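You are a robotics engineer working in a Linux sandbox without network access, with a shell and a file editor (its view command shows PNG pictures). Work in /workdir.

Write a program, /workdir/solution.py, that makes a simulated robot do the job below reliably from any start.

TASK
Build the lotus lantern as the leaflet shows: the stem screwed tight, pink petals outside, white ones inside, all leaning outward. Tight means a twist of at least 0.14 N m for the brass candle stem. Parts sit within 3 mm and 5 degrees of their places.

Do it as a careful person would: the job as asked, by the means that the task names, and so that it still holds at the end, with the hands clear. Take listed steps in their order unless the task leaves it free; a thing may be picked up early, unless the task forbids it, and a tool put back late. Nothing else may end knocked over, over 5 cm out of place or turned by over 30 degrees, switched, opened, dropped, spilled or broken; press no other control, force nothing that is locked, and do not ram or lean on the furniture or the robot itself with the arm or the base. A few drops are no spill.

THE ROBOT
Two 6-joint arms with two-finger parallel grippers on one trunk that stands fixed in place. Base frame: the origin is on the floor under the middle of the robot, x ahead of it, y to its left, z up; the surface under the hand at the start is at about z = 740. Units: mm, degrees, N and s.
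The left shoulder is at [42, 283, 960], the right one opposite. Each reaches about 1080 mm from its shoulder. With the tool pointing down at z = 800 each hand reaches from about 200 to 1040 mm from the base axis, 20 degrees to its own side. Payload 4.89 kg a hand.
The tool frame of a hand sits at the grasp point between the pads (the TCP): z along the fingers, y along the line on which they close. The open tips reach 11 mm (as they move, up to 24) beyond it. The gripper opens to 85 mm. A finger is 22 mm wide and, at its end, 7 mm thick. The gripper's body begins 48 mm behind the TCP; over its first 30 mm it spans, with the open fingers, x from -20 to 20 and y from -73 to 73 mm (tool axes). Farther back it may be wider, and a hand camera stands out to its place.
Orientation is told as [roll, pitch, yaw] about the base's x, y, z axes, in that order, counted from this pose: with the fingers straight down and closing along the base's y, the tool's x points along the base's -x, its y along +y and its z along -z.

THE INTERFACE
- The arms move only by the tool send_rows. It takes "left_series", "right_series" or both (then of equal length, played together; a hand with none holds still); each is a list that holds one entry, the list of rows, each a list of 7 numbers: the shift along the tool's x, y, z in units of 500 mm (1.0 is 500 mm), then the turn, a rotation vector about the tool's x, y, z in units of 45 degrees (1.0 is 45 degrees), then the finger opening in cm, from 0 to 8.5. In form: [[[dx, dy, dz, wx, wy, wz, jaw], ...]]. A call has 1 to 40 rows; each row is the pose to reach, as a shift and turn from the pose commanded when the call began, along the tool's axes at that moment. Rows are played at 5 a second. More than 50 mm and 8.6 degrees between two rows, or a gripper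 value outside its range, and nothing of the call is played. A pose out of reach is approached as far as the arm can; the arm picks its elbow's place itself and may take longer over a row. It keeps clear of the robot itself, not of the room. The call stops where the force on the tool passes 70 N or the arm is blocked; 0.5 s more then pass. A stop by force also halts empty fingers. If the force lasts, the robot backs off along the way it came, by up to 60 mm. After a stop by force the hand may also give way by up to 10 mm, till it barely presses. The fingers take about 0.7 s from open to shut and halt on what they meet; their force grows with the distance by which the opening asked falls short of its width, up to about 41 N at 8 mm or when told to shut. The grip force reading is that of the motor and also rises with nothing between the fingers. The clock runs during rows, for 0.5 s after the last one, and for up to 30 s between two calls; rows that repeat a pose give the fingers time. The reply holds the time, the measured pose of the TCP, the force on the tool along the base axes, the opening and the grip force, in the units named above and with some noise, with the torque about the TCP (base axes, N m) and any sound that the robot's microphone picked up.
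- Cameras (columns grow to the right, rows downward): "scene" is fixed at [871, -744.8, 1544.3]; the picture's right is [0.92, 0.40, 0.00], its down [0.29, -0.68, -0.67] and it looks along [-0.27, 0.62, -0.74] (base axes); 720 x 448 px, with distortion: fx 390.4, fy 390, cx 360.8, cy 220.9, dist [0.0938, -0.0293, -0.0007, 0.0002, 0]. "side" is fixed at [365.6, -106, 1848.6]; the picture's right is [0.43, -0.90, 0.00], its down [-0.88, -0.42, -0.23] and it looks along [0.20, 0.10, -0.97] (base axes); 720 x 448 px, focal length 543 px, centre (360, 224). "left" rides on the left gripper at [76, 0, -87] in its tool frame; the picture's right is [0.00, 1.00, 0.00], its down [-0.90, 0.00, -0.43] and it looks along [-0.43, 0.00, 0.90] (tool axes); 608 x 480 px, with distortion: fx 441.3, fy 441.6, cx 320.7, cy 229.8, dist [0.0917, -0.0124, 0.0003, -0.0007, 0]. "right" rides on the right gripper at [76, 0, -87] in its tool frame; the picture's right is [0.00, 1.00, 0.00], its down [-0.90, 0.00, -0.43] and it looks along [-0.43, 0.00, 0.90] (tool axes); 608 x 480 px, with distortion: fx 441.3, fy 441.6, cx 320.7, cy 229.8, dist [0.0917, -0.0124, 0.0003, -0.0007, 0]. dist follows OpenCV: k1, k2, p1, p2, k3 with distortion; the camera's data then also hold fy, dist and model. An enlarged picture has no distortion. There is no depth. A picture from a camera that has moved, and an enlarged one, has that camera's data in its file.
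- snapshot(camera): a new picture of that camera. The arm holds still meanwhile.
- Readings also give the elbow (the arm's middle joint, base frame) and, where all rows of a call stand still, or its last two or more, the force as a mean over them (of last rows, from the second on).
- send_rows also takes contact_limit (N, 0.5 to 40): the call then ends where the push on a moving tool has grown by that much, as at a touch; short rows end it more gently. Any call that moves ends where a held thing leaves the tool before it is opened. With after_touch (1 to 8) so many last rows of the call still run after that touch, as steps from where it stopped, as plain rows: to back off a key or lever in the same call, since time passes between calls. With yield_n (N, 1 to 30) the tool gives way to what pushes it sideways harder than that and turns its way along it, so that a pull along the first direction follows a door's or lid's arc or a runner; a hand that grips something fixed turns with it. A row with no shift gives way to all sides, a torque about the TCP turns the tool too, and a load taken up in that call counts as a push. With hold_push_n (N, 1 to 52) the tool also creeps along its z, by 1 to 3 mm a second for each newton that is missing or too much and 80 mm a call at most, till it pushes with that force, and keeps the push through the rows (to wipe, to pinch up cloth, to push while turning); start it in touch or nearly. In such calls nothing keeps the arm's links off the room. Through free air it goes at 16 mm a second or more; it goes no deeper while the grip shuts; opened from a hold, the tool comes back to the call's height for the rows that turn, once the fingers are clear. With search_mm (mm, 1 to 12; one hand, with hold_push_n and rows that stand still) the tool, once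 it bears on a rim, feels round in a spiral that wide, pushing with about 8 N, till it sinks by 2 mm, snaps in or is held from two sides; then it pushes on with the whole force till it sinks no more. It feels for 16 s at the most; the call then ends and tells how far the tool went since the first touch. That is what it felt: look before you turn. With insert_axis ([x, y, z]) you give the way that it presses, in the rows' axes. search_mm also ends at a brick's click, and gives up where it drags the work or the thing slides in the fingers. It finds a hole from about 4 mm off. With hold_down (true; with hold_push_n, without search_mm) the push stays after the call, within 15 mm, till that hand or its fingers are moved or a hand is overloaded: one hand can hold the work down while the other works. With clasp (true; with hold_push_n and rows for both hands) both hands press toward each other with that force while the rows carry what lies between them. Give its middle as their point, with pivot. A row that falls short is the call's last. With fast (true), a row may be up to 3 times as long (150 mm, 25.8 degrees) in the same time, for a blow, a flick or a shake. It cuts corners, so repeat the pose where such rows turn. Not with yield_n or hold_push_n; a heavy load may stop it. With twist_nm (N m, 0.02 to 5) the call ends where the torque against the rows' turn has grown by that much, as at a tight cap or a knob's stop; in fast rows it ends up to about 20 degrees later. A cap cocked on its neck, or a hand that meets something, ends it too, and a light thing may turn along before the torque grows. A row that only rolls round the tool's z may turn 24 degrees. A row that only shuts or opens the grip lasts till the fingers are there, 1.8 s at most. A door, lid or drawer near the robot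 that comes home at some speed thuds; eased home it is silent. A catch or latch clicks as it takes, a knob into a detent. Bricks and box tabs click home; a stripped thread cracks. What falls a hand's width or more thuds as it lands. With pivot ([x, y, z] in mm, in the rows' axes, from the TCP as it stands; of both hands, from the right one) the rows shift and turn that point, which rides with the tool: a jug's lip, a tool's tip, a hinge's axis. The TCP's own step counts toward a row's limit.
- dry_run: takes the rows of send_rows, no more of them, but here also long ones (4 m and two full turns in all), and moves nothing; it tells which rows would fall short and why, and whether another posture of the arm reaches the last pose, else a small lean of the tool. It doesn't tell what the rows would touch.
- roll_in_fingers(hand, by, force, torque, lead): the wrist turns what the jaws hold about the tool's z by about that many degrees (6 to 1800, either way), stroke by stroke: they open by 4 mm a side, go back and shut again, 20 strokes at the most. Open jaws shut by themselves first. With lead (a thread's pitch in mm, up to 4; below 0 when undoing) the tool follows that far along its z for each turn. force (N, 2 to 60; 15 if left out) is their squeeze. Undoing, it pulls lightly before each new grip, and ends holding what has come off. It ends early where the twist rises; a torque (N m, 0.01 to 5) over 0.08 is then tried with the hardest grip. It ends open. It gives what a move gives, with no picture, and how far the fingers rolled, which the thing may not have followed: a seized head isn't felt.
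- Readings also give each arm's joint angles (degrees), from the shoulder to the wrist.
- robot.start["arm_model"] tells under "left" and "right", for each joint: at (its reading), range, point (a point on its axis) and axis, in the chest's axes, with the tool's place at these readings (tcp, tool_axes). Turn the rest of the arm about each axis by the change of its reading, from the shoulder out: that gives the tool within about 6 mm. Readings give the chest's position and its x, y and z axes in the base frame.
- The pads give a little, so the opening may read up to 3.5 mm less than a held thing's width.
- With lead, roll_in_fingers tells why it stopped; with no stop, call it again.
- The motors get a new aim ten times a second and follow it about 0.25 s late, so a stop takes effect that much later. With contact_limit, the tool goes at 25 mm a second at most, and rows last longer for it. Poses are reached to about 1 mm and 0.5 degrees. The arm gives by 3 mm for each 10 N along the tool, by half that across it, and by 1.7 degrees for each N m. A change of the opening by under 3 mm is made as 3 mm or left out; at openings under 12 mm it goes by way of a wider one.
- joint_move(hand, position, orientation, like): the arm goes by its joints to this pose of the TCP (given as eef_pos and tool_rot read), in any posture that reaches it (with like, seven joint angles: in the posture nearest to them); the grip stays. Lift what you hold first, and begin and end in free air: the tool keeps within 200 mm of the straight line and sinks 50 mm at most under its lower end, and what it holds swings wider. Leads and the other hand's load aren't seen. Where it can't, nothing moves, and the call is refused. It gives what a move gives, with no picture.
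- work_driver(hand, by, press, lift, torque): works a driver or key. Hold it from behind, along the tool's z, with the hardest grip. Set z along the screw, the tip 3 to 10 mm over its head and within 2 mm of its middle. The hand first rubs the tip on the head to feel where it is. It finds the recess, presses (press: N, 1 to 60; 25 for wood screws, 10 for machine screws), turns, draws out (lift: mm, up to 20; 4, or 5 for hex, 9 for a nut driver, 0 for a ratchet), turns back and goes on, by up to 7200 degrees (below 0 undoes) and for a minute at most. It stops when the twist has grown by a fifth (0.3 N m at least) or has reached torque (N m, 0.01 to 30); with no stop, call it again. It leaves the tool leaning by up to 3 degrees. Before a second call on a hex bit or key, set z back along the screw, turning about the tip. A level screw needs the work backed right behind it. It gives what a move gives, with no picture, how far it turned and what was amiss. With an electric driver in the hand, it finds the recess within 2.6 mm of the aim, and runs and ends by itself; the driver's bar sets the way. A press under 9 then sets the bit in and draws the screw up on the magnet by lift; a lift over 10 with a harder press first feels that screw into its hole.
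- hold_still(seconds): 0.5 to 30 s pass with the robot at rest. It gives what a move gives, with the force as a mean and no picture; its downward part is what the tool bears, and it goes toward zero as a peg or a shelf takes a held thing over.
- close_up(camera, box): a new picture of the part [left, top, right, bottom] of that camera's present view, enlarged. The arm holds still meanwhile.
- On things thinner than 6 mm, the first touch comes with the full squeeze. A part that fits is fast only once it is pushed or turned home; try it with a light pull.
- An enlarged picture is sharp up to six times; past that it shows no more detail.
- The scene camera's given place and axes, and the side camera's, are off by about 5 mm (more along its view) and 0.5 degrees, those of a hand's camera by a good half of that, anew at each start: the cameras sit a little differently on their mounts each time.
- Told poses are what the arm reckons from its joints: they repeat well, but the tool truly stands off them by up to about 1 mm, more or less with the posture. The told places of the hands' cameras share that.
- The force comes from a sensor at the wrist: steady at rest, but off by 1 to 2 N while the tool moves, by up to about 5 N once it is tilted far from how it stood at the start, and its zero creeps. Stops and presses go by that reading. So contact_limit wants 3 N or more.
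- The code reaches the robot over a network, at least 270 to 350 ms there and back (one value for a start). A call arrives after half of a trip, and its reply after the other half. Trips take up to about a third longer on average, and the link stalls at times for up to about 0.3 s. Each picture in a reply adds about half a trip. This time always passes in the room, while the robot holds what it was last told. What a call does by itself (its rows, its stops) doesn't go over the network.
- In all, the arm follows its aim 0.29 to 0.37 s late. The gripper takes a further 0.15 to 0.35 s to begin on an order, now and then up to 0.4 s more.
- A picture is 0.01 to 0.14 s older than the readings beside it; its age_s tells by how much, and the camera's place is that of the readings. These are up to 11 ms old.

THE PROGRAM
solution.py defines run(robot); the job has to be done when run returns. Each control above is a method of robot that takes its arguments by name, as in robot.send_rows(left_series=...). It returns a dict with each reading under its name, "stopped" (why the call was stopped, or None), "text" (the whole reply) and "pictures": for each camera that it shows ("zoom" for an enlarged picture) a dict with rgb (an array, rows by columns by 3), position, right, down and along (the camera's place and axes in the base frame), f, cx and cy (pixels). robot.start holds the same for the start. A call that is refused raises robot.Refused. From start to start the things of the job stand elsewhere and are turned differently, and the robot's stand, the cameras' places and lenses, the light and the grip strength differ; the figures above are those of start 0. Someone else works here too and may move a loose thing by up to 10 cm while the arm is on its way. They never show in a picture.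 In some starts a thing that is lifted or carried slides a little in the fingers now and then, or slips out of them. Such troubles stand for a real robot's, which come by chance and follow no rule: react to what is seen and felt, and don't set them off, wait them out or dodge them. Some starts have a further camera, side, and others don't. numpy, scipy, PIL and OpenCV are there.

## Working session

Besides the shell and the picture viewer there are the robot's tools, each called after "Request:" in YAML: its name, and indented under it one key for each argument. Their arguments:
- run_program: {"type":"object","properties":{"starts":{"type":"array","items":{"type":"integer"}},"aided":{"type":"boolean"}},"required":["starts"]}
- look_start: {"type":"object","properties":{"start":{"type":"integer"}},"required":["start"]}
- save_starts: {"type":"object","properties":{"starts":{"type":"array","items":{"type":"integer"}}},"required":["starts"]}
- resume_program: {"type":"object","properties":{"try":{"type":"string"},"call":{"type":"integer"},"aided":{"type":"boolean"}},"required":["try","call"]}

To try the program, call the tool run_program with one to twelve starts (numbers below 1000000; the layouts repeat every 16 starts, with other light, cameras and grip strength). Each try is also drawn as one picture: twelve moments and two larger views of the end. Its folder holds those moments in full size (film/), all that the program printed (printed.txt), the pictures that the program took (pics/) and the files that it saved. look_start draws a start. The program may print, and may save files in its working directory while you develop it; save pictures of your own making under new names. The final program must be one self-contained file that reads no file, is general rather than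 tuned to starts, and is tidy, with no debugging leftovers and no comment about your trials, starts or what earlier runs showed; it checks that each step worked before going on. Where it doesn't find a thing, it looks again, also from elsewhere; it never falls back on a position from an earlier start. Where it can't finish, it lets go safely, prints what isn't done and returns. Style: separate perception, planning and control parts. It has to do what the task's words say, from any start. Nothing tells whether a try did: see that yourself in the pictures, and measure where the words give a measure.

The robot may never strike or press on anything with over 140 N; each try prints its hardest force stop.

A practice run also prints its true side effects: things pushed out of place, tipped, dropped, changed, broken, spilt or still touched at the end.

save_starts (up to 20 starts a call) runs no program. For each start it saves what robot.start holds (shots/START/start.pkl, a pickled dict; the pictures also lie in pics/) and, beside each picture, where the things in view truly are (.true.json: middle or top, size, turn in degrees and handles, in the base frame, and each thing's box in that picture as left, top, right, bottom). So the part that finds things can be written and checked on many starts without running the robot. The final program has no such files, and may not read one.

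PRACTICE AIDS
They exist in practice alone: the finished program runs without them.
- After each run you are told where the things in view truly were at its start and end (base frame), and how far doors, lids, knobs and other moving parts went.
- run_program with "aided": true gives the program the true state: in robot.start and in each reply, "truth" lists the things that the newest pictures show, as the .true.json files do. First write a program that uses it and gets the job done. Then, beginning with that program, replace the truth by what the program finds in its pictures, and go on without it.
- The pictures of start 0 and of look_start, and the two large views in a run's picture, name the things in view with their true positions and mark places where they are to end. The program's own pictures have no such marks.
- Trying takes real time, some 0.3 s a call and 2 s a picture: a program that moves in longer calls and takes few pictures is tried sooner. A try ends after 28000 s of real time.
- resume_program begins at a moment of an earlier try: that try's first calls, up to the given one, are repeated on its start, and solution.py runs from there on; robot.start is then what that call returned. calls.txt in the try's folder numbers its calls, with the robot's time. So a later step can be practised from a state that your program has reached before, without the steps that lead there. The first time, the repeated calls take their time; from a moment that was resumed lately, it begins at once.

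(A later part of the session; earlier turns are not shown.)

Request:
run_program:
  starts: [65,64]

```text
start 65: the program ran to its end; ended at 362 s after 98 calls; force stops 0; side effects: lotus stem is still touched; picture: runs/017_start65/film.png
truly, at the start (base frame, mm): lantern base middle [667.0, -20.0, 756.0], turned 39.0 degrees; amber glass liner middle [761.0, 152.0, 748.0], turned -31.0 degrees; tall tealight middle [490.0, 14.0, 750.0], turned 20.0 degrees; pink petal middle [571.0, 356.0, 781.0], turned -90.0 degrees; pink petal middle [459.0, 183.0, 742.0], turned 166.0 degrees; pink petal middle [571.0, 184.0, 781.0], turned -90.0 degrees; pink petal middle [688.0, 419.0, 742.0], turned 54.0 degrees; pink petal middle [468.0, 352.0, 742.0], turned 117.0 degrees; pink petal middle [805.0, 365.0, 742.0], turned -53.0 degrees; white petal middle [666.0, -467.0, 746.0], turned -174.0 degrees; white petal middle [465.0, -248.0, 746.0], turned 162.0 degrees; white petal middle [519.0, -455.0, 746.0], turned 98.0 degrees; white petal middle [451.0, -345.0, 746.0], turned 71.0 degrees; white petal middle [467.0, -49.0, 746.0], turned 90.0 degrees; white petal middle [756.0, -367.0, 746.0], turned -136.0 degrees; brass candle stem middle [487.0, -133.0, 758.0], turned 154.0 degrees
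truly, at the end (base frame, mm): lantern base middle [495.0, 99.0, 780.0], turned -135.0 degrees; amber glass liner middle [761.0, 152.0, 748.0], turned -31.0 degrees; tall tealight middle [487.0, 13.0, 750.0], turned 20.0 degrees; pink petal middle [573.0, 357.0, 781.0], turned -90.0 degrees; pink petal middle [459.0, 183.0, 742.0], turned 166.0 degrees; pink petal middle [572.0, 187.0, 781.0], turned -90.0 degrees; pink petal middle [688.0, 419.0, 742.0], turned 54.0 degrees; pink petal middle [468.0, 352.0, 742.0], turned 117.0 degrees; pink petal middle [805.0, 365.0, 742.0], turned -53.0 degrees; white petal middle [666.0, -467.0, 746.0], turned -174.0 degrees; white petal middle [465.0, -248.0, 746.0], turned 162.0 degrees; white petal middle [519.0, -455.0, 746.0], turned 98.0 degrees; white petal middle [451.0, -345.0, 746.0], turned 71.0 degrees; white petal middle [467.0, -49.0, 746.0], turned 90.0 degrees; white petal middle [756.0, -367.0, 746.0], turned -136.0 degrees; brass candle stem middle [495.0, 98.0, 808.0], turned 125.0 degrees
mm on the stem.
  79   base v19 0.97 52 [ 1.7  1.2 -0. ]
  79 SURVEY v19 base [669.1 -20.2] -20.3 leaflet True racks 2 s0.88 l0.78 p0.53 p0.52 p0.51 p0.50 p0.50 p0.45 w0.66 w0.59 w0.58 w0.57 w0.57 w0.45
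  79 JOB stem [ 581. -136.  776.] 0.88 right rim 0 in c-1 -> ('stem', 0) None cpu 18
  91   loose v20 ('0.95', '[ 1.2  1.1 -0. ] [ 0.  0. -0.]')
  97   reach [ 0.5 -0.3  0.8] tips 22.0
  99   grasp right 54.7 30.2
 103   round v21 0.98 [-0.2 -0.1  0.1] [-0.2 -0.2  0. ]
 103   base v21 0.99 130 [-2.  -1.1  0. ]
 112   press [ 0.4 -0.6  3.5] -> [ 0.1 -0.4 -5. ] True [ 0.2  0.1 -1.7]
 179   roll 1030.0 None [666.9 -20.8 808.2] 152.0
 198   !! the twist at the wrist rose to the torque asked for []
 198   roll 39.0 the twist at the wrist rose to the torque asked for [666.9 -20.8 808.2] 14.3
 201   grasp right 54.7 31.1
 202   !! stopped in row 4 (right hand): the torque grew by the amount asked; the commanded pose is now the measured one []
The stem holds a twist of 0.01 N m.
 217   !! the twist at the wrist rose to the torque asked for []
 217   roll 1.0 the twist at the wrist rose to the torque asked for [666.7 -20.8 808.1] 29.5
 220   grasp right 54.7 30.5
 222   !! stopped in row 4 (right hand): the torque grew by the amount asked; the commanded pose is now the measured one []
The stem holds a twist of 0.01 N m.
 236   !! the twist at the wrist rose to the torque asked for []
 236   roll 1.0 the twist at the wrist rose to the torque asked for [666.7 -20.5 808. ] 29.7
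 240   grasp right 54.7 30.9
 241   !! stopped in row 4 (right hand): the torque grew by the amount asked; the commanded pose is now the measured one []
The stem holds a twist of 0.04 N m.
 312   roll -890.0 None [666.2 -20.5 811.7] -148.2
 314   grasp right 54.7 30.8
Setback: the stem doesn't get tight.
Setback: an arm fell short of its aim.
Setback: an arm fell short of its aim.
Setback: an arm fell short of its aim.
Setback: an arm fell short of its aim.
Setback: an arm fell short of its aim.
Setback: an arm fell short of its aim.
Setback: an arm fell short of its aim.
Setback: an arm fell short of its aim.
Setback: an arm fell short of its aim.
Setback: an arm fell short of its aim.
Setback: an arm fell short of its aim.
Setback: an arm fell short of its aim.
Setback: an arm fell short of its aim.
Setback: an arm fell short of its aim.
Setback: an arm fell short of its aim.
The hands could not be cleared: an arm fell short of its aim.
Not done: stem, liner, tealight, pink petal, white petal

start 64: the program ran to its end; ended at 587 s after 243 calls; force stops 0; side effects: none; picture: runs/017_start64/film.png
truly, at the start (base frame, mm): lantern base middle [703.0, -14.0, 756.0], turned 96.0 degrees; amber glass liner middle [779.0, 143.0, 748.0], turned 57.0 degrees; tall tealight middle [456.0, -327.0, 750.0], turned -15.0 degrees; pink petal middle [661.0, 338.0, 752.0], turned 120.0 degrees; pink petal middle [821.0, 291.0, 742.0], turned -153.0 degrees; pink petal middle [445.0, 22.0, 742.0], turned -72.0 degrees; pink petal middle [466.0, 183.0, 742.0], turned -22.0 degrees; pink petal middle [449.0, 302.0, 742.0], turned 119.0 degrees; pink petal middle [547.0, 342.0, 752.0], turned 118.0 degrees; white petal middle [537.0, 12.0, 746.0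], turned -92.0 degrees; white petal middle [467.0, -433.0, 746.0], turned 84.0 degrees; white petal middle [578.0, -534.0, 746.0], turned 105.0 degrees; white petal middle [767.0, -271.0, 746.0], turned 170.0 degrees; white petal middle [514.0, -105.0, 746.0], turned 7.0 degrees; white petal middle [653.0, -176.0, 746.0], turned 152.0 degrees; brass candle stem middle [451.0, -251.0, 758.0], turned -130.0 degrees
truly, at the end (base frame, mm): lantern base middle [705.0, -16.0, 756.0], turned 78.0 degrees; amber glass liner middle [619.0, 172.0, 766.0], turned 57.0 degrees; tall tealight middle [456.0, -327.0, 750.0], turned -15.0 degrees; pink petal middle [661.0, 338.0, 752.0], turned 120.0 degrees; pink petal middle [821.0, 291.0, 742.0], turned -153.0 degrees; pink petal middle [445.0, 22.0, 742.0], turned -72.0 degrees; pink petal middle [466.0, 183.0, 742.0], turned -22.0 degrees; pink petal middle [449.0, 302.0, 742.0], turned 119.0 degrees; pink petal middle [547.0, 342.0, 752.0], turned 118.0 degrees; white petal middle [537.0, 12.0, 746.0], turned -92.0 degrees; white petal middle [467.0, -433.0, 746.0], turned 84.0 degrees; white petal middle [578.0, -534.0, 746.0], turned 105.0 degrees; white petal middle [767.0, -271.0, 746.0], turned 170.0 degrees; white petal middle [514.0, -105.0, 746.0], turned 7.0 degrees; white petal middle [653.0, -176.0, 746.0], turned 152.0 degrees; brass candle stem middle [705.0, -16.0, 782.0], turned 82.0 degrees
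1 w0.46 w0.41
 372 JOB liner [617. 172. 775.] 0.92 left rim -15 in c2 -> ('liner', 0) None cpu 54
 384   loose v61 None
Setback: the liner isn't where it was.
 400   base v67 0.71 438 [0.7 1.6 0.1]
 400 SURVEY v67 base [704.6 -16.6] -42.2 leaflet True racks 2 l0.74 t0.94 p0.72 p0.66 p0.65 p0.63 p0.53 p0.49 w0.67 w0.67 w0.59 w0.55 w0.50
Setback: no liner is to be had.
 420   base v73 0.58 317 [-0.4 -0.7  0.1]
 420 SURVEY v73 base [703.9 -16.9] -42.1 leaflet True racks 2 l0.66 t0.93 p0.63 p0.61 p0.61 p0.59 p0.57 p0.52 w0.68 w0.63 w0.60 w0.57 w0.55 w0.42
Setback: no liner is to be had.
 438   base v79 0.83 57 [-0.3 -1.  -0.3]
 438 SURVEY v79 base [703.  -17.4] -42.4 leaflet True racks 2 l0.92 t0.93 p0.62 p0.59 p0.59 p0.55 p0.53 w0.67 w0.67 w0.65 w0.59 w0.41 w0.36
 438 JOB liner [617. 172. 775.] 0.92 left rim 15 in c5 -> ('liner', 0) None cpu 73
 447   loose v80 None
Setback: the liner isn't where it was.
 463   base v86 0.66 409 [0.6 1.3 0.3]
 463 SURVEY v86 base [704.3 -16.9] -42.1 leaflet True racks 2 l0.72 t0.93 p0.72 p0.65 p0.63 p0.60 p0.55 p0.46 w0.66 w0.64 w0.62 w0.58 w0.53 w0.34
Setback: no liner is to be had.
 485   base v92 0.51 276 [-0.2 -0.4  0.1]
 485 SURVEY v92 base [703.9 -17. ] -42.0 leaflet True racks 2 l0.63 t0.92 p0.62 p0.59 p0.57 p0.56 p0.54 p0.52 w0.68 w0.63 w0.62 w0.58 w0.54 w0.44
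Setback: no liner is to be had.
 504   base v98 0.88 67 [-0.6 -0.5 -0.3]
 504 SURVEY v98 base [703.1 -17. ] -42.3 leaflet True racks 2 l0.90 t0.92 p0.60 p0.60 p0.57 p0.56 p0.54 w0.67 w0.64 w0.62 w0.62 w0.46 w0.42
 504 JOB liner [617. 172. 775.] 0.90 left rim -30 in c9 -> ('liner', 0) None cpu 98
 514   loose v99 None
Setback: the liner isn't where it was.
 530   base v105 0.73 455 [0.9 1.  0.1]
 530 SURVEY v105 base [704.4 -16.8] -42.2 leaflet True racks 2 l0.73 t0.95 p0.70 p0.65 p0.63 p0.62 p0.56 p0.47 w0.66 w0.66 w0.63 w0.61 w0.52 w0.45
Setback: no liner is to be had.
 553   base v111 0.56 307 [-0.1 -0.2  0.2]
 553 SURVEY v111 base [704.3 -16.9] -42.0 leaflet True racks 2 l0.64 t0.95 p0.63 p0.62 p0.60 p0.58 p0.58 p0.51 w0.69 w0.63 w0.61 w0.57 w0.55 w0.45
Setback: no liner is to be had.
 572   base v117 0.88 65 [-0.6 -0.9 -0.4]
 572 SURVEY v117 base [703.2 -17.2] -42.4 leaflet True racks 2 l0.92 t0.91 p0.63 p0.62 p0.59 p0.56 p0.53 w0.66 w0.62 w0.60 w0.59 w0.42 w0.37
 572 JOB liner [617. 172. 775.] 0.92 left rim 30 in c12 -> ('liner', 0) None cpu 124
 584   loose v118 None
Setback: the liner isn't where it was.
Not done: liner, tealight, pink petal, white petal
```

```bash
cd /workdir && wc -l src/*.py && cat src/00_head.py src/10_robot.py src/20_parts.py src/25_scene.py
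```

```text
   139 src/00_head.py
   123 src/10_robot.py
   243 src/20_parts.py
    90 src/25_scene.py
   203 src/30_vision.py
   377 src/35_find.py
   106 src/37_check.py
   171 src/40_room.py
   388 src/45_jobs.py
   186 src/50_body.py
   410 src/60_build.py
  2436 total
"""Build the lotus lantern with two arms.

The order is the leaflet's: stem screwed onto the base, liner into the stem, tealight into
the liner, six pink petals into the outer slots, six white petals into the inner slots.

The file has five parts: geometry, models of the robot and the parts, perception, planning
and control.  Lengths are in mm and angles in degrees.  A pose is a 4 x 4 matrix, in the
robot's base frame unless its name says otherwise.
"""
import itertools
from dataclasses import dataclass, field, replace
from functools import cached_property, lru_cache

import cv2
import numpy as np
from scipy import ndimage
from scipy.optimize import linear_sum_assignment
from scipy.spatial import cKDTree
from scipy.spatial.distance import cdist
from scipy.spatial.transform import Rotation

cv2.setNumThreads(1)


# ======================================================================================
# Geometry
# ======================================================================================

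UP = np.array([0.0, 0.0, 1.0])
TOOL_DOWN = np.diag([-1.0, 1.0, -1.0])


def unit(v):
    v = np.asarray(v, float)
    return v / np.maximum(np.linalg.norm(v, axis=-1, keepdims=True), 1e-12)


def wrap(angle, period=360.0):
    return (angle + period / 2) % period - period / 2


def heading(degrees):
    return np.array([np.cos(np.radians(degrees)), np.sin(np.radians(degrees)), 0.0])


def azimuth(v):
    return float(np.degrees(np.arctan2(v[1], v[0])))


def angle_between(a, b):
    return float(np.degrees(np.arccos(np.clip(unit(a) @ unit(b), -1, 1))))


def turn(vector):
    """Rotation matrix of a rotation vector."""
    return cv2.Rodrigues(np.radians(np.asarray(vector, float)))[0]


def turn_vector(rotation):
    return Rotation.from_matrix(rotation).as_rotvec(degrees=True)


def turn_x(angle):
    return turn([angle, 0, 0])


def turn_y(angle):
    return turn([0, angle, 0])


def turn_z(angle):
    return turn([0, 0, angle])


def pose_of(position=(0, 0, 0), rotation=np.eye(3)):
    pose = np.eye(4)
    pose[:3, :3], pose[:3, 3] = rotation, position
    return pose


def inverse(pose):
    return pose_of(-pose[:3, :3].T @ pose[:3, 3], pose[:3, :3].T)


def transform(pose, points):
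    return np.asarray(points, float) @ pose[:3, :3].T + pose[:3, 3]


def shifted(pose, offset):
    return pose_of(pose[:3, 3] + offset, pose[:3, :3])


def backed(pose, distance):
    """The pose drawn back along its own z axis."""
    return shifted(pose, -distance * pose[:3, 2])


def turned_about(pose, rotation, point):
    return pose_of(point + rotation @ (pose[:3, 3] - point), rotation @ pose[:3, :3])


def gap_between(a, b):
    """Distance and angle between two poses."""
    cosine = (np.trace(a[:3, :3].T @ b[:3, :3]) - 1) / 2
    return (float(np.linalg.norm(a[:3, 3] - b[:3, 3])),
            float(np.degrees(np.arccos(np.clip(cosine, -1, 1)))))


def blend(a, b, share):
    step = turn_vector(a[:3, :3].T @ b[:3, :3])
    return pose_of(a[:3, 3] + share * (b[:3, 3] - a[:3, 3]), a[:3, :3] @ turn(share * step))


def circle(radius, z=0.0, count=48):
    angles = np.linspace(0, 2 * np.pi, count, endpoint=False)
    return np.c_[radius * np.cos(angles), radius * np.sin(angles), np.full(count, z)]


def grid(*axes):
    return np.stack(np.meshgrid(*axes, indexing="ij"), -1).reshape(-1, len(axes))


def span(low, high, step):
    return np.linspace(low, high, max(2, int(np.ceil(abs(high - low) / step)) + 1))


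def box_corners(low, high):
    return grid(*zip(low, high))


def box_distances(points, low, high):
    """How far points are from a box along its axes; negative inside."""
    return np.maximum(low - points, points - high).max(axis=-1)


def segment_distances(points, a, b):
    share = np.clip((points - a) @ (b - a) / max((b - a) @ (b - a), 1e-9), 0, 1)
    return np.linalg.norm(points - a - share[:, None] * (b - a), axis=1)


# ======================================================================================
# Models: the robot
# ======================================================================================

HANDS = ("left", "right")
SIDE = {"left": 1.0, "right": -1.0}
OTHER = {"left": "right", "right": "left"}
WIDE_OPEN = 85.0
CAMERA_MOUNT = pose_of([76.2, 0.0, -86.1], turn_y(-25.5) @ turn_z(90))
SLIM_BOXES = np.array([True, True, False] * 2 + [False] * 5)        # which of gripper_boxes()
HAND_OUTLINE = np.concatenate([box_corners((-21, -75, -100), (21, 75, 20)),
                               box_corners((-59, -22, -128), (104, 22, -80))])


def finger_reach(opening):
    """How far the fingertips stand beyond the TCP; the linkage swings them out as it shuts."""
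    return float(np.sqrt(57.5 ** 2 - (opening / 2 - 5.5) ** 2) - 33.0)


def finger_boxes(opening):
    """Pads, finger backs and knuckles as (low corner, high corner) in the tool frame."""
    tip, inner = finger_reach(opening), opening / 2
    one_side = [((-11, inner, tip - 38), (11, inner + 7, tip)),
                ((-7, inner + 7, tip - 38), (7, inner + 14, tip - 6)),
                ((-19, inner - 2, tip - 52), (19, inner + 30, tip - 37))]
    mirrored = [((lo[0], -hi[1], lo[2]), (hi[0], -lo[1], hi[2])) for lo, hi in one_side]
    return np.array(one_side + mirrored, float)


def gripper_boxes(opening):
    """The whole hand: fingers, linkage, body, camera and connector."""
    tip, outer = finger_reach(opening), min(opening / 2 + 42, 75)
    body = [((-20, -outer, tip - 68), (20, outer, tip - 50)),
            ((-21, -75, -100), (21, 75, tip - 66)),
            ((-39, -42, -200), (39, 42, -98)),
            ((30, -16, -128), (104, 16, -80)),
            ((-59, -22, -122), (-28, 22, -80))]
    return np.concatenate([finger_boxes(opening), np.array(body, float)])


@lru_cache(maxsize=None)
def hand_points(opening):
    """Points all through the hand, and which of them belong to the fingers' ends."""
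    groups = [grid(*(span(low, high, 6 if slim else 19) for low, high in box.T))
              for box, slim in zip(gripper_boxes(opening), SLIM_BOXES)]
    return np.concatenate(groups), np.repeat(SLIM_BOXES, [len(group) for group in groups])


@dataclass
class Posture:
    """An arm's joint angles, balls that cover its links, and its leeway in degrees."""
    joints: np.ndarray
    balls: np.ndarray
    radii: np.ndarray
    leeway: float

    @property
    def roll(self):
        return self.joints[5]


class Kinematics:
    """Closed-form inverse kinematics of one arm in its working posture (elbow up).

    The left arm is the mirror image of the right one, so both are solved as a right arm."""

    def __init__(self, hand, model, chest):
        self.mirror = np.array([1.0, -SIDE[hand], 1.0])
        points = (np.array(model["point"], float) + chest) * self.mirror
        tcp = (np.array(model["tcp"], float) + chest) * self.mirror
        lateral = heading(model["at"][0] + 90)
        self.shoulder = points[0]
        self.shoulder_offset = (points[1] - points[0]) @ lateral
        self.wrist_offset = (points[5] - points[0]) @ lateral
        self.upper, self.fore = (np.linalg.norm(d - (d @ lateral) * lateral)
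                                 for d in (points[3] - points[1], points[4] - points[3]))
        self.wrist_length = abs((tcp - points[5]) @ (np.array(model["axis"][5]) * self.mirror))
        self.tool_length = abs((tcp - points[5]) @ (np.array(model["axis"][6]) * self.mirror))
        self.limits = np.delete(np.array(model["range"], float), 2, axis=0)

    def solve(self, tool):
        """The posture that puts the tool at this pose; None when it is out of reach."""
        x, z = tool[:3, 0] * self.mirror, tool[:3, 2] * self.mirror
        wrist = tool[:3, 3] * self.mirror - self.tool_length * z
        offset = wrist - self.shoulder
        radius = np.hypot(offset[0], offset[1])
        if radius < self.wrist_offset + 20:
            return None
        pan = azimuth(offset) - np.degrees(np.arcsin(self.wrist_offset / radius))
        ahead, lateral = heading(pan), heading(pan + 90)
        link = unit(z @ ahead * UP - z[2] * ahead)
        bend = wrist - self.wrist_length * link
        forward, up = (bend - self.shoulder) @ ahead, bend[2] - self.shoulder[2]
        cosine = ((forward ** 2 + up ** 2 - self.upper ** 2 - self.fore ** 2)
                  / (2 * self.upper * self.fore))
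        if abs(cosine) >= 1:
            return None
        elbow = np.arccos(cosine)
        lift = np.arctan2(forward, up) - np.arctan2(self.fore * np.sin(elbow),
                                                    self.upper + self.fore * cosine)
        pitch = lift + elbow + np.pi / 2 - np.arctan2(link @ ahead, link[2])
        swing = np.arccos(z @ lateral)
        sideways = np.sin(swing) * lateral - np.cos(swing) * unit(z - (z @ lateral) * lateral)
        roll = np.arctan2(x @ sideways, -x @ link)
        joints = np.r_[pan, np.degrees([lift, elbow, pitch, swing, roll])]
        elbow_at = self.shoulder + self.upper * (np.sin(lift) * ahead + np.cos(lift) * UP)
        inward = self.shoulder_offset * lateral
        forearm_end = bend - self.wrist_offset * lateral
        links = [(self.shoulder + inward, elbow_at + inward, 62.0, 8),
                 (elbow_at, forearm_end, 50.0, 9),
                 (forearm_end, bend, 52.0, 4),
                 (bend - 15 * link, wrist, 48.0, 4),
                 (wrist - 15 * z, wrist + 100 * z, 44.0, 4)]
        balls = np.concatenate([np.linspace(a, b, count) for a, b, _, count in links])
        radii = np.concatenate([[radius] * count for _, _, radius, count in links])
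        hand = transform(tool, HAND_OUTLINE) * self.mirror
        from_trunk = min(np.min(balls[-12:, 0] - radii[-12:]) - 30, hand[:, 0].min() - 90,
                         segment_distances(hand, *links[0][:2]).min() - 85)
        leeway = min(np.min(joints - self.limits[:, 0]), np.min(self.limits[:, 1] - joints),
                     joints[2] - 14, 159 - joints[2], joints[4] - 20, 160 - joints[4],
                     from_trunk / 3)
        return Posture(joints, balls * self.mirror, radii, float(leeway))

# ======================================================================================
# Models: the parts
# ======================================================================================

TABLE_Z = 740.0
WORK_MIDDLE, WORK_HALF_SIZE = np.array([620.0, -50.0]), np.array([420.0, 640.0])
RACK_TOP = TABLE_Z + 20.0
BASE_RADIUS, BASE_TOP, STUD_HEIGHT = 85.0, TABLE_Z + 24.0, 9.0
SLOT_RING = {"pink": (68.0, 0.0), "white": (44.0, 30.0)}        # radius, angle of the first slot
SLOT_LENGTH, SLOT_WIDTH, SLOT_DEPTH = 16.6, 4.4, 12.0
RESTING_LEAN = 4.0                      # a tab has play, so its petal sags outward by this much


@dataclass
class Edges:
    """Points on a part's visible edges, each with the direction in which it gets brighter."""
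    points: np.ndarray
    brighter: np.ndarray
    visible: np.ndarray
    weight: np.ndarray


def slot_pose(base, colour, index):
    """Middle of a slot's mouth: x along the slot, y outward, z up."""
    radius, first = SLOT_RING[colour]
    angle = first + 60.0 * index
    return base @ pose_of(radius * heading(angle), turn_z(angle - 90))


class BaseShape:
    """The lantern base.  Its frame is in the middle of its top, x through an outer slot."""
    layer, slack = "green", 0.15

    def __init__(self):
        along, across = np.linspace(-0.4, 0.4, 6), np.array([-0.15, 0.15])
        mouth = [((a * SLOT_LENGTH, s * SLOT_WIDTH / 2, 0), (0, s, 0))
                 for s in (1, -1) for a in along]
        mouth += [((s * SLOT_LENGTH / 2, a * SLOT_WIDTH, 0), (s, 0, 0))
                  for s in (1, -1) for a in across]
        points, outward = np.array(mouth, float).transpose(1, 0, 2)
        slots = [slot_pose(np.eye(4), colour, i) for colour in SLOT_RING for i in range(6)]
        self.slots = np.array([slot[:3, 3] for slot in slots])
        self.points = np.concatenate([transform(slot, points) for slot in slots])
        self.outward = np.concatenate([outward @ slot[:3, :3].T for slot in slots])

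    def edges(self, eye):
        count = len(self.points)
        return Edges(self.points, self.outward, np.ones(count, bool), np.ones(count))


class PetalShape:
    """A petal: a glass blade, bent but not cupped, in a brass rim on a brass tab.

    Its frame is in the middle of the tab's end: x across, y the way it leans, z up the tab."""
    layer, slack = "blue", 0.15
    RIM, GLASS = 1.27, 1.0                 # radius of the rim, half the thickness of the glass
    TAB = np.array([15.6, 3.3, 18.6])

    def __init__(self, width, rests, half_widths, leans, heights):
        self.width = width                 # as the fingers feel it
        self.rests = rests                 # turns about x: flat on the table, propped on a board
        self.rim = np.c_[half_widths, leans, heights]
        widest = self.rim[:, 0] > self.rim[:, 0].max() - 0.6
        self.waist = self.rim[widest].mean(axis=0) * [0, 1, 1]
        self.tip = self.rim[-1] * [0, 1, 1]
        tab = grid([-7.8, 0, 7.8], [0], span(0, self.TAB[2], 5))
        self.cloud = np.concatenate([tab] + [self.rim * [s, 1, 1]
                                             for s in np.linspace(-1, 1, 7)])
        self.trace_rim()

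    def resting(self, rotation, floor=TABLE_Z):
        """The pose, at the origin of the floor plan, in which it touches a floor so turned."""
        return pose_of([0, 0, floor + self.RIM - (self.cloud @ rotation[2]).min()], rotation)

    def trace_rim(self):
        """Points all round the rim's wire, each with its directions."""
        loop = np.concatenate([self.rim, self.rim[::-1] * [-1, 1, 1], self.rim[:1]])
        rise = unit(np.diff(self.rim, axis=0) * [0, 1, 1])
        rise = np.concatenate([rise, rise[-1:], rise[::-1], rise[:1]])
        counts = [2] * (len(self.rim) - 1)
        counts = counts + [1] + counts + [6]
        piece = np.repeat(np.arange(len(counts)), counts)
        share = np.concatenate([(np.arange(n) + 0.5) / n for n in counts])
        self.wire = loop[piece] + share[:, None] * np.diff(loop, axis=0)[piece]
        self.along = unit(np.diff(loop, axis=0))[piece]
        self.normal = np.cross(rise, [1, 0, 0])[piece]
        self.inward = np.cross(self.along, self.normal)
        self.free = piece < len(counts) - 1

    def hides(self, points, eye):
        """Which of the points lie behind the blade when seen from the eye."""
        start, step = self.rim[:-1], np.diff(self.rim, axis=0)
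        ray = (eye - points)[:, None]
        gap = start - points[:, None]
        cross = ray[..., 1] * step[:, 2] - ray[..., 2] * step[:, 1] + 1e-9
        far = (gap[..., 1] * step[:, 2] - gap[..., 2] * step[:, 1]) / cross
        share = (gap[..., 1] * ray[..., 2] - gap[..., 2] * ray[..., 1]) / cross
        across = np.abs(points[:, None, 0] + far * ray[..., 0])
        return np.any((share >= 0) & (share <= 1) & (far * np.linalg.norm(ray, axis=2) > 6)
                      & (far < 1) & (across < start[:, 0] + share * step[:, 0] + 2), axis=1)

    def glass_edges(self, eye):
        """Where the bright glass meets the rim, and the rim meets what lies behind it."""
        sight = unit(eye - self.wire)
        facing = np.sum(self.normal * sight, axis=1)
        normal = self.normal * np.sign(facing)[:, None]
        flank = unit(np.cross(sight, self.along))
        flank *= np.sign(np.sum(flank * self.inward, axis=1))[:, None]
        overhung = np.sum(flank * normal, axis=1) * self.RIM > self.GLASS
        seam = np.sqrt(self.RIM ** 2 - self.GLASS ** 2) * self.inward + self.GLASS * normal
        inner = self.wire + np.where(overhung[:, None], self.RIM * flank, seam)
        return [(inner, flank, np.abs(facing) > np.where(self.free, 0.25, 0.5), 1.0),
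                (self.wire - self.RIM * flank, -flank, self.free & (np.abs(facing) > 0.12), 0.35)]

    def tab_edges(self, eye):
        """The outline of the tab, which is dark in blue light."""
        corner = self.TAB * [0.5, 0.5, 1.0]
        found = []
        for start, end, faces, count in (
                [((x, y, 0), (x, y, 1), ((x, 0, 0), (0, y, 0)), 5)
                 for x in (1, -1) for y in (1, -1)]
                + [((x, -1, 0), (x, 1, 0), ((x, 0, 0), (0, 0, -1)), 1) for x in (1, -1)]
                + [((-1, y, 0), (1, y, 0), ((0, y, 0), (0, 0, -1)), 6) for y in (1, -1)]):
            start, end, faces = corner * start, corner * end, np.array(faces, float)
            points = start + np.outer((np.arange(count) + 1) / (count + 1), end - start)
            sight = unit(eye - points)
            outward = unit(np.cross(sight, end - start))
            outward *= np.sign(outward @ faces.sum(axis=0))[:, None]
            found.append((points, outward, np.prod(sight @ faces.T, axis=1) < 0, 0.6))
        return found

    def edges(self, eye):
        groups = self.glass_edges(eye) + self.tab_edges(eye)
        points, brighter, visible = (np.concatenate([g[i] for g in groups]) for i in range(3))
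        weight = np.concatenate([np.full(len(g[0]), g[3]) for g in groups])
        return Edges(points, brighter, visible & ~self.hides(points, eye), weight)


class RoundShape:
    """The stem, the liner or the tealight.  Its frame is in the middle of its top.

    `seat`: how high over the base it ends up.  `entry`: how much higher it stands if it
    misses its place, and how far it has to sink from there to be in."""
    slack = 0.6

    def __init__(self, radius, height, wall, layer, seat, entry, grip_depth):
        self.radius, self.height, self.wall, self.layer = radius, height, wall, layer
        self.top_when_built = BASE_TOP + seat + height
        self.entry, self.grip_depth = entry, grip_depth
        self.width = 2 * radius
        self.cloud = np.concatenate([circle(radius, z, 24) for z in (0, -wall)]
                                    + [circle(radius / 2, -height, 8)])

    def hides(self, points, eye):
        """Which of the points, all lower than its top, lie behind it when seen from the eye."""
        hidden = np.zeros(len(points), bool)
        for z in (0.0, -self.wall / 2, -self.wall):
            share = (z - points[:, 2]) / (eye[2] - points[:, 2])
            crossing = points[:, :2] + share[:, None] * (eye - points)[:, :2]
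            hidden |= (share > 0.02) & (np.linalg.norm(crossing, axis=1) < self.radius + 1.5)
        return hidden

    def edges(self, eye):
        points, outward = circle(self.radius), circle(1.0)
        ones = np.ones(len(points))
        if self.layer == "blue":           # pale wax against a grey cup
            return Edges(points, -outward, ones > 0, ones)
        near_side = np.sum(outward * (eye - points), axis=1) > 0
        return Edges(points - np.outer(near_side, self.wall * UP), outward, ones > 0, ones)


class RackShape:
    """A wooden board with slots.  Its frame is in the middle of its top."""
    layer, slack = "greyness", 1.0

    def __init__(self, depth, width):
        self.half = np.array([depth, width]) / 2
        along = np.linspace(-0.95, 0.95, 14)[:, None]
        sides = [np.array(side) for side in ((1, 0), (-1, 0), (0, 1), (0, -1))]
        outline = np.concatenate([(side + along * side[::-1]) * self.half for side in sides])
        self.points = np.c_[outline, np.zeros(len(outline))]
        self.outward = np.repeat([[*side, 0.0] for side in sides], len(along), axis=0)

    def covers(self, x, y):
        return (np.abs(x) < self.half[0]) & (np.abs(y) < self.half[1])

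    def edges(self, eye):
        near_side = np.sum(self.outward * (eye - self.points), axis=1) > 0
        ones = np.ones(len(self.points))
        return Edges(self.points - np.outer(near_side, (RACK_TOP - TABLE_Z) * UP), self.outward,
                     ones > 0, ones)


class LeafletShape:
    """The leaflet on its stand.  Its frame is in the middle of its lower edge, x to the wall."""
    layer, slack = "blue", 2.0
    HALF_WIDTH, DEPTH, WALL = 210.0, 195.0, 225.0
    TOP = np.array([160.0, 0.0, 250.0])

    def edges(self, eye):
        lower = np.outer(np.linspace(-0.97, 0.97, 30), [0, self.HALF_WIDTH, 0])
        rising = np.outer(np.linspace(0.04, 0.8, 12), self.TOP)
        points = np.concatenate([lower, rising + [0, self.HALF_WIDTH, 0],
                                 rising - [0, self.HALF_WIDTH, 0]])
        inward = np.repeat([unit(self.TOP), [0, -1, 0], [0, 1, 0]], [30, 12, 12], axis=0)
        return Edges(points, inward, np.ones(len(points), bool), np.ones(len(points)))

    def hides(self, points, eye):
        normal = np.cross(self.TOP, [0, 1, 0])
        share = (points @ normal) / ((points - eye) @ normal + 1e-9)
        hit = points + share[:, None] * (eye - points)
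        return ((share > 0) & (share < 1) & (np.abs(hit[:, 1]) < self.HALF_WIDTH + 5)
                & (hit[:, 2] > -5) & (hit[:, 2] < self.TOP[2] + 5))


ROUND = {
    "stem": RoundShape(27.5, 36.0, 9.0, "greyness", seat=0.0, entry=(9.0, 3.2), grip_depth=13.0),
    "liner": RoundShape(23.5, 16.0, 13.5, "greyness", seat=30.0, entry=(6.0, 3.5), grip_depth=7.0),
    "tealight": RoundShape(19.0, 20.0, 20.0, "blue", seat=36.0, entry=(10.0, 7.5), grip_depth=7.0)}
PETAL = {
    "pink": PetalShape(
        53.4, (-48, -35),
        [7.61, 11.20, 14.72, 17.56, 19.87, 22.29, 23.58, 24.90, 26.07, 26.61, 26.79, 26.82,
         26.12, 24.77, 23.37, 20.56, 17.74, 14.03, 9.90, 5.64, 1.08],
        [0.03, 0.95, 2.75, 4.83, 7.45, 10.42, 13.85, 17.51, 21.20, 25.00, 28.85, 32.72, 36.75,
         40.81, 44.90, 49.04, 53.02, 56.89, 60.50, 63.78, 66.80],
        [18.42, 22.96, 27.22, 31.33, 35.07, 38.48, 41.36, 43.89, 46.35, 48.59, 50.73, 52.83,
         54.62, 56.37, 58.12, 59.81, 61.91, 64.21, 66.92, 70.06, 73.46]),
    "white": PetalShape(
        41.3, (109, 92),
        [7.97, 9.99, 11.95, 13.91, 15.89, 17.68, 18.62, 19.77, 20.43, 20.76, 20.83, 20.75,
         19.79, 18.90, 17.56, 15.40, 13.25, 10.41, 7.39, 4.40, 0.97],
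        [0.06, 0.08, 0.66, 1.45, 2.48, 3.68, 5.32, 6.98, 8.59, 10.22, 11.81, 13.37, 15.04,
         16.55, 18.02, 19.37, 20.51, 21.44, 22.09, 22.31, 22.40],
        [18.71, 22.76, 26.75, 30.70, 34.57, 38.38, 42.00, 45.59, 49.18, 52.73, 56.26, 59.78,
         63.21, 66.70, 70.18, 73.70, 77.29, 80.93, 84.60, 88.33, 92.06])}
SHAPE = {**ROUND, **PETAL}              # in the order of the leaflet
NAMES = {"stem": "stem", "liner": "liner", "tealight": "tealight",
         "pink": "pink petal", "white": "white petal"}
BASE = BaseShape()
RACKS = (RackShape(190.0, 224.0), RackShape(190.0, 200.0))
LEAFLET = LeafletShape()
# ======================================================================================
# Models: the scene
# ======================================================================================

@dataclass(eq=False)
class Part:
    """A petal, the stem, the liner or the tealight, and how well the pictures bore it out."""
    kind: str
    pose: np.ndarray
    support: float = 1.0

    @cached_property
    def cloud(self):
        return transform(self.pose, SHAPE[self.kind].cloud)

    @property
    def middle(self):
        return transform(self.pose, PETAL[self.kind].waist if self.kind in PETAL else [0, 0, 0])

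    def hides(self, points, eye):
        to_part = inverse(self.pose)
        return SHAPE[self.kind].hides(transform(to_part, points), transform(to_part, eye))


@dataclass
class Scene:
    """What stands on the table.  A place in the lantern is (kind, number of the slot or 0)."""
    base: np.ndarray
    leaflet: np.ndarray = None
    racks: list = field(default_factory=list)
    loose: list = field(default_factory=list)
    filled: list = field(default_factory=list)
    ground: np.ndarray = None           # outline of an area that is known to be table

    def seat(self, place, lean=RESTING_LEAN):
        """The pose that a part has in its place."""
        kind, index = place
        if kind in ROUND:
            return pose_of([*self.base[:2, 3], ROUND[kind].top_when_built])
        return slot_pose(self.base, kind, index) @ pose_of([0, 0, -SLOT_DEPTH], turn_x(-lean))

    @property
    def built(self):
        return [Part(place[0], self.seat(place)) for place in self.filled]

    def free_places(self, kind):
        places = [(kind, index) for index in range(6 if kind in PETAL else 1)]
        return [place for place in places if place not in self.filled]

    def floor(self, points):
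        """The height of the table, the board or the base under each point."""
        points = np.atleast_2d(points)
        height = np.full(len(points), TABLE_Z)
        for shape, pose in self.racks:
            height[shape.covers(*transform(inverse(pose), points).T[:2])] = RACK_TOP
        height[np.linalg.norm(points[:, :2] - self.base[:2, 3], axis=1) < BASE_RADIUS] = BASE_TOP
        return height

    def outline_ground(self):
        """Whatever lies between things that stand on the table is table, too."""
        points = [transform(self.base, circle(BASE_RADIUS)), *([part.middle] for part in self.loose),
                  *(transform(pose, shape.points) for shape, pose in self.racks)]
        if self.leaflet is not None:
            points.append(transform(self.leaflet, [[0, s * LEAFLET.HALF_WIDTH, 0] for s in (1, -1)]))
        self.ground = cv2.convexHull(np.concatenate(points)[:, :2].astype(np.float32))

    def spots(self, step, inset):
        """A grid of points on the table, this far or more from the end of the known ground."""
        low, high = WORK_MIDDLE - WORK_HALF_SIZE, WORK_MIDDLE + WORK_HALF_SIZE
        points = grid(span(low[0], high[0], step), span(low[1], high[1], step), [TABLE_Z])
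        return points[[cv2.pointPolygonTest(self.ground, (float(x), float(y)), True) >= inset
                       for x, y, _ in points]]

    def off_limits(self, point, eye):
        """Whether what seems to lie at this point is print on the leaflet, or beyond our reach."""
        if np.any(np.abs(point[:2] - WORK_MIDDLE) > WORK_HALF_SIZE):
            return True
        if self.leaflet is None:
            return False
        to_leaflet = inverse(self.leaflet)
        return bool(LEAFLET.hides(transform(to_leaflet, [point]), transform(to_leaflet, eye))[0])

    def screen(self, *others):
        """A test for points that the built parts, or these others, hide from an eye."""
        parts = self.built + list(others)

        def hidden(points, eye):
            return np.any([part.hides(points, eye) for part in parts]
                          + [np.zeros(len(points), bool)], axis=0)
        return hidden
```

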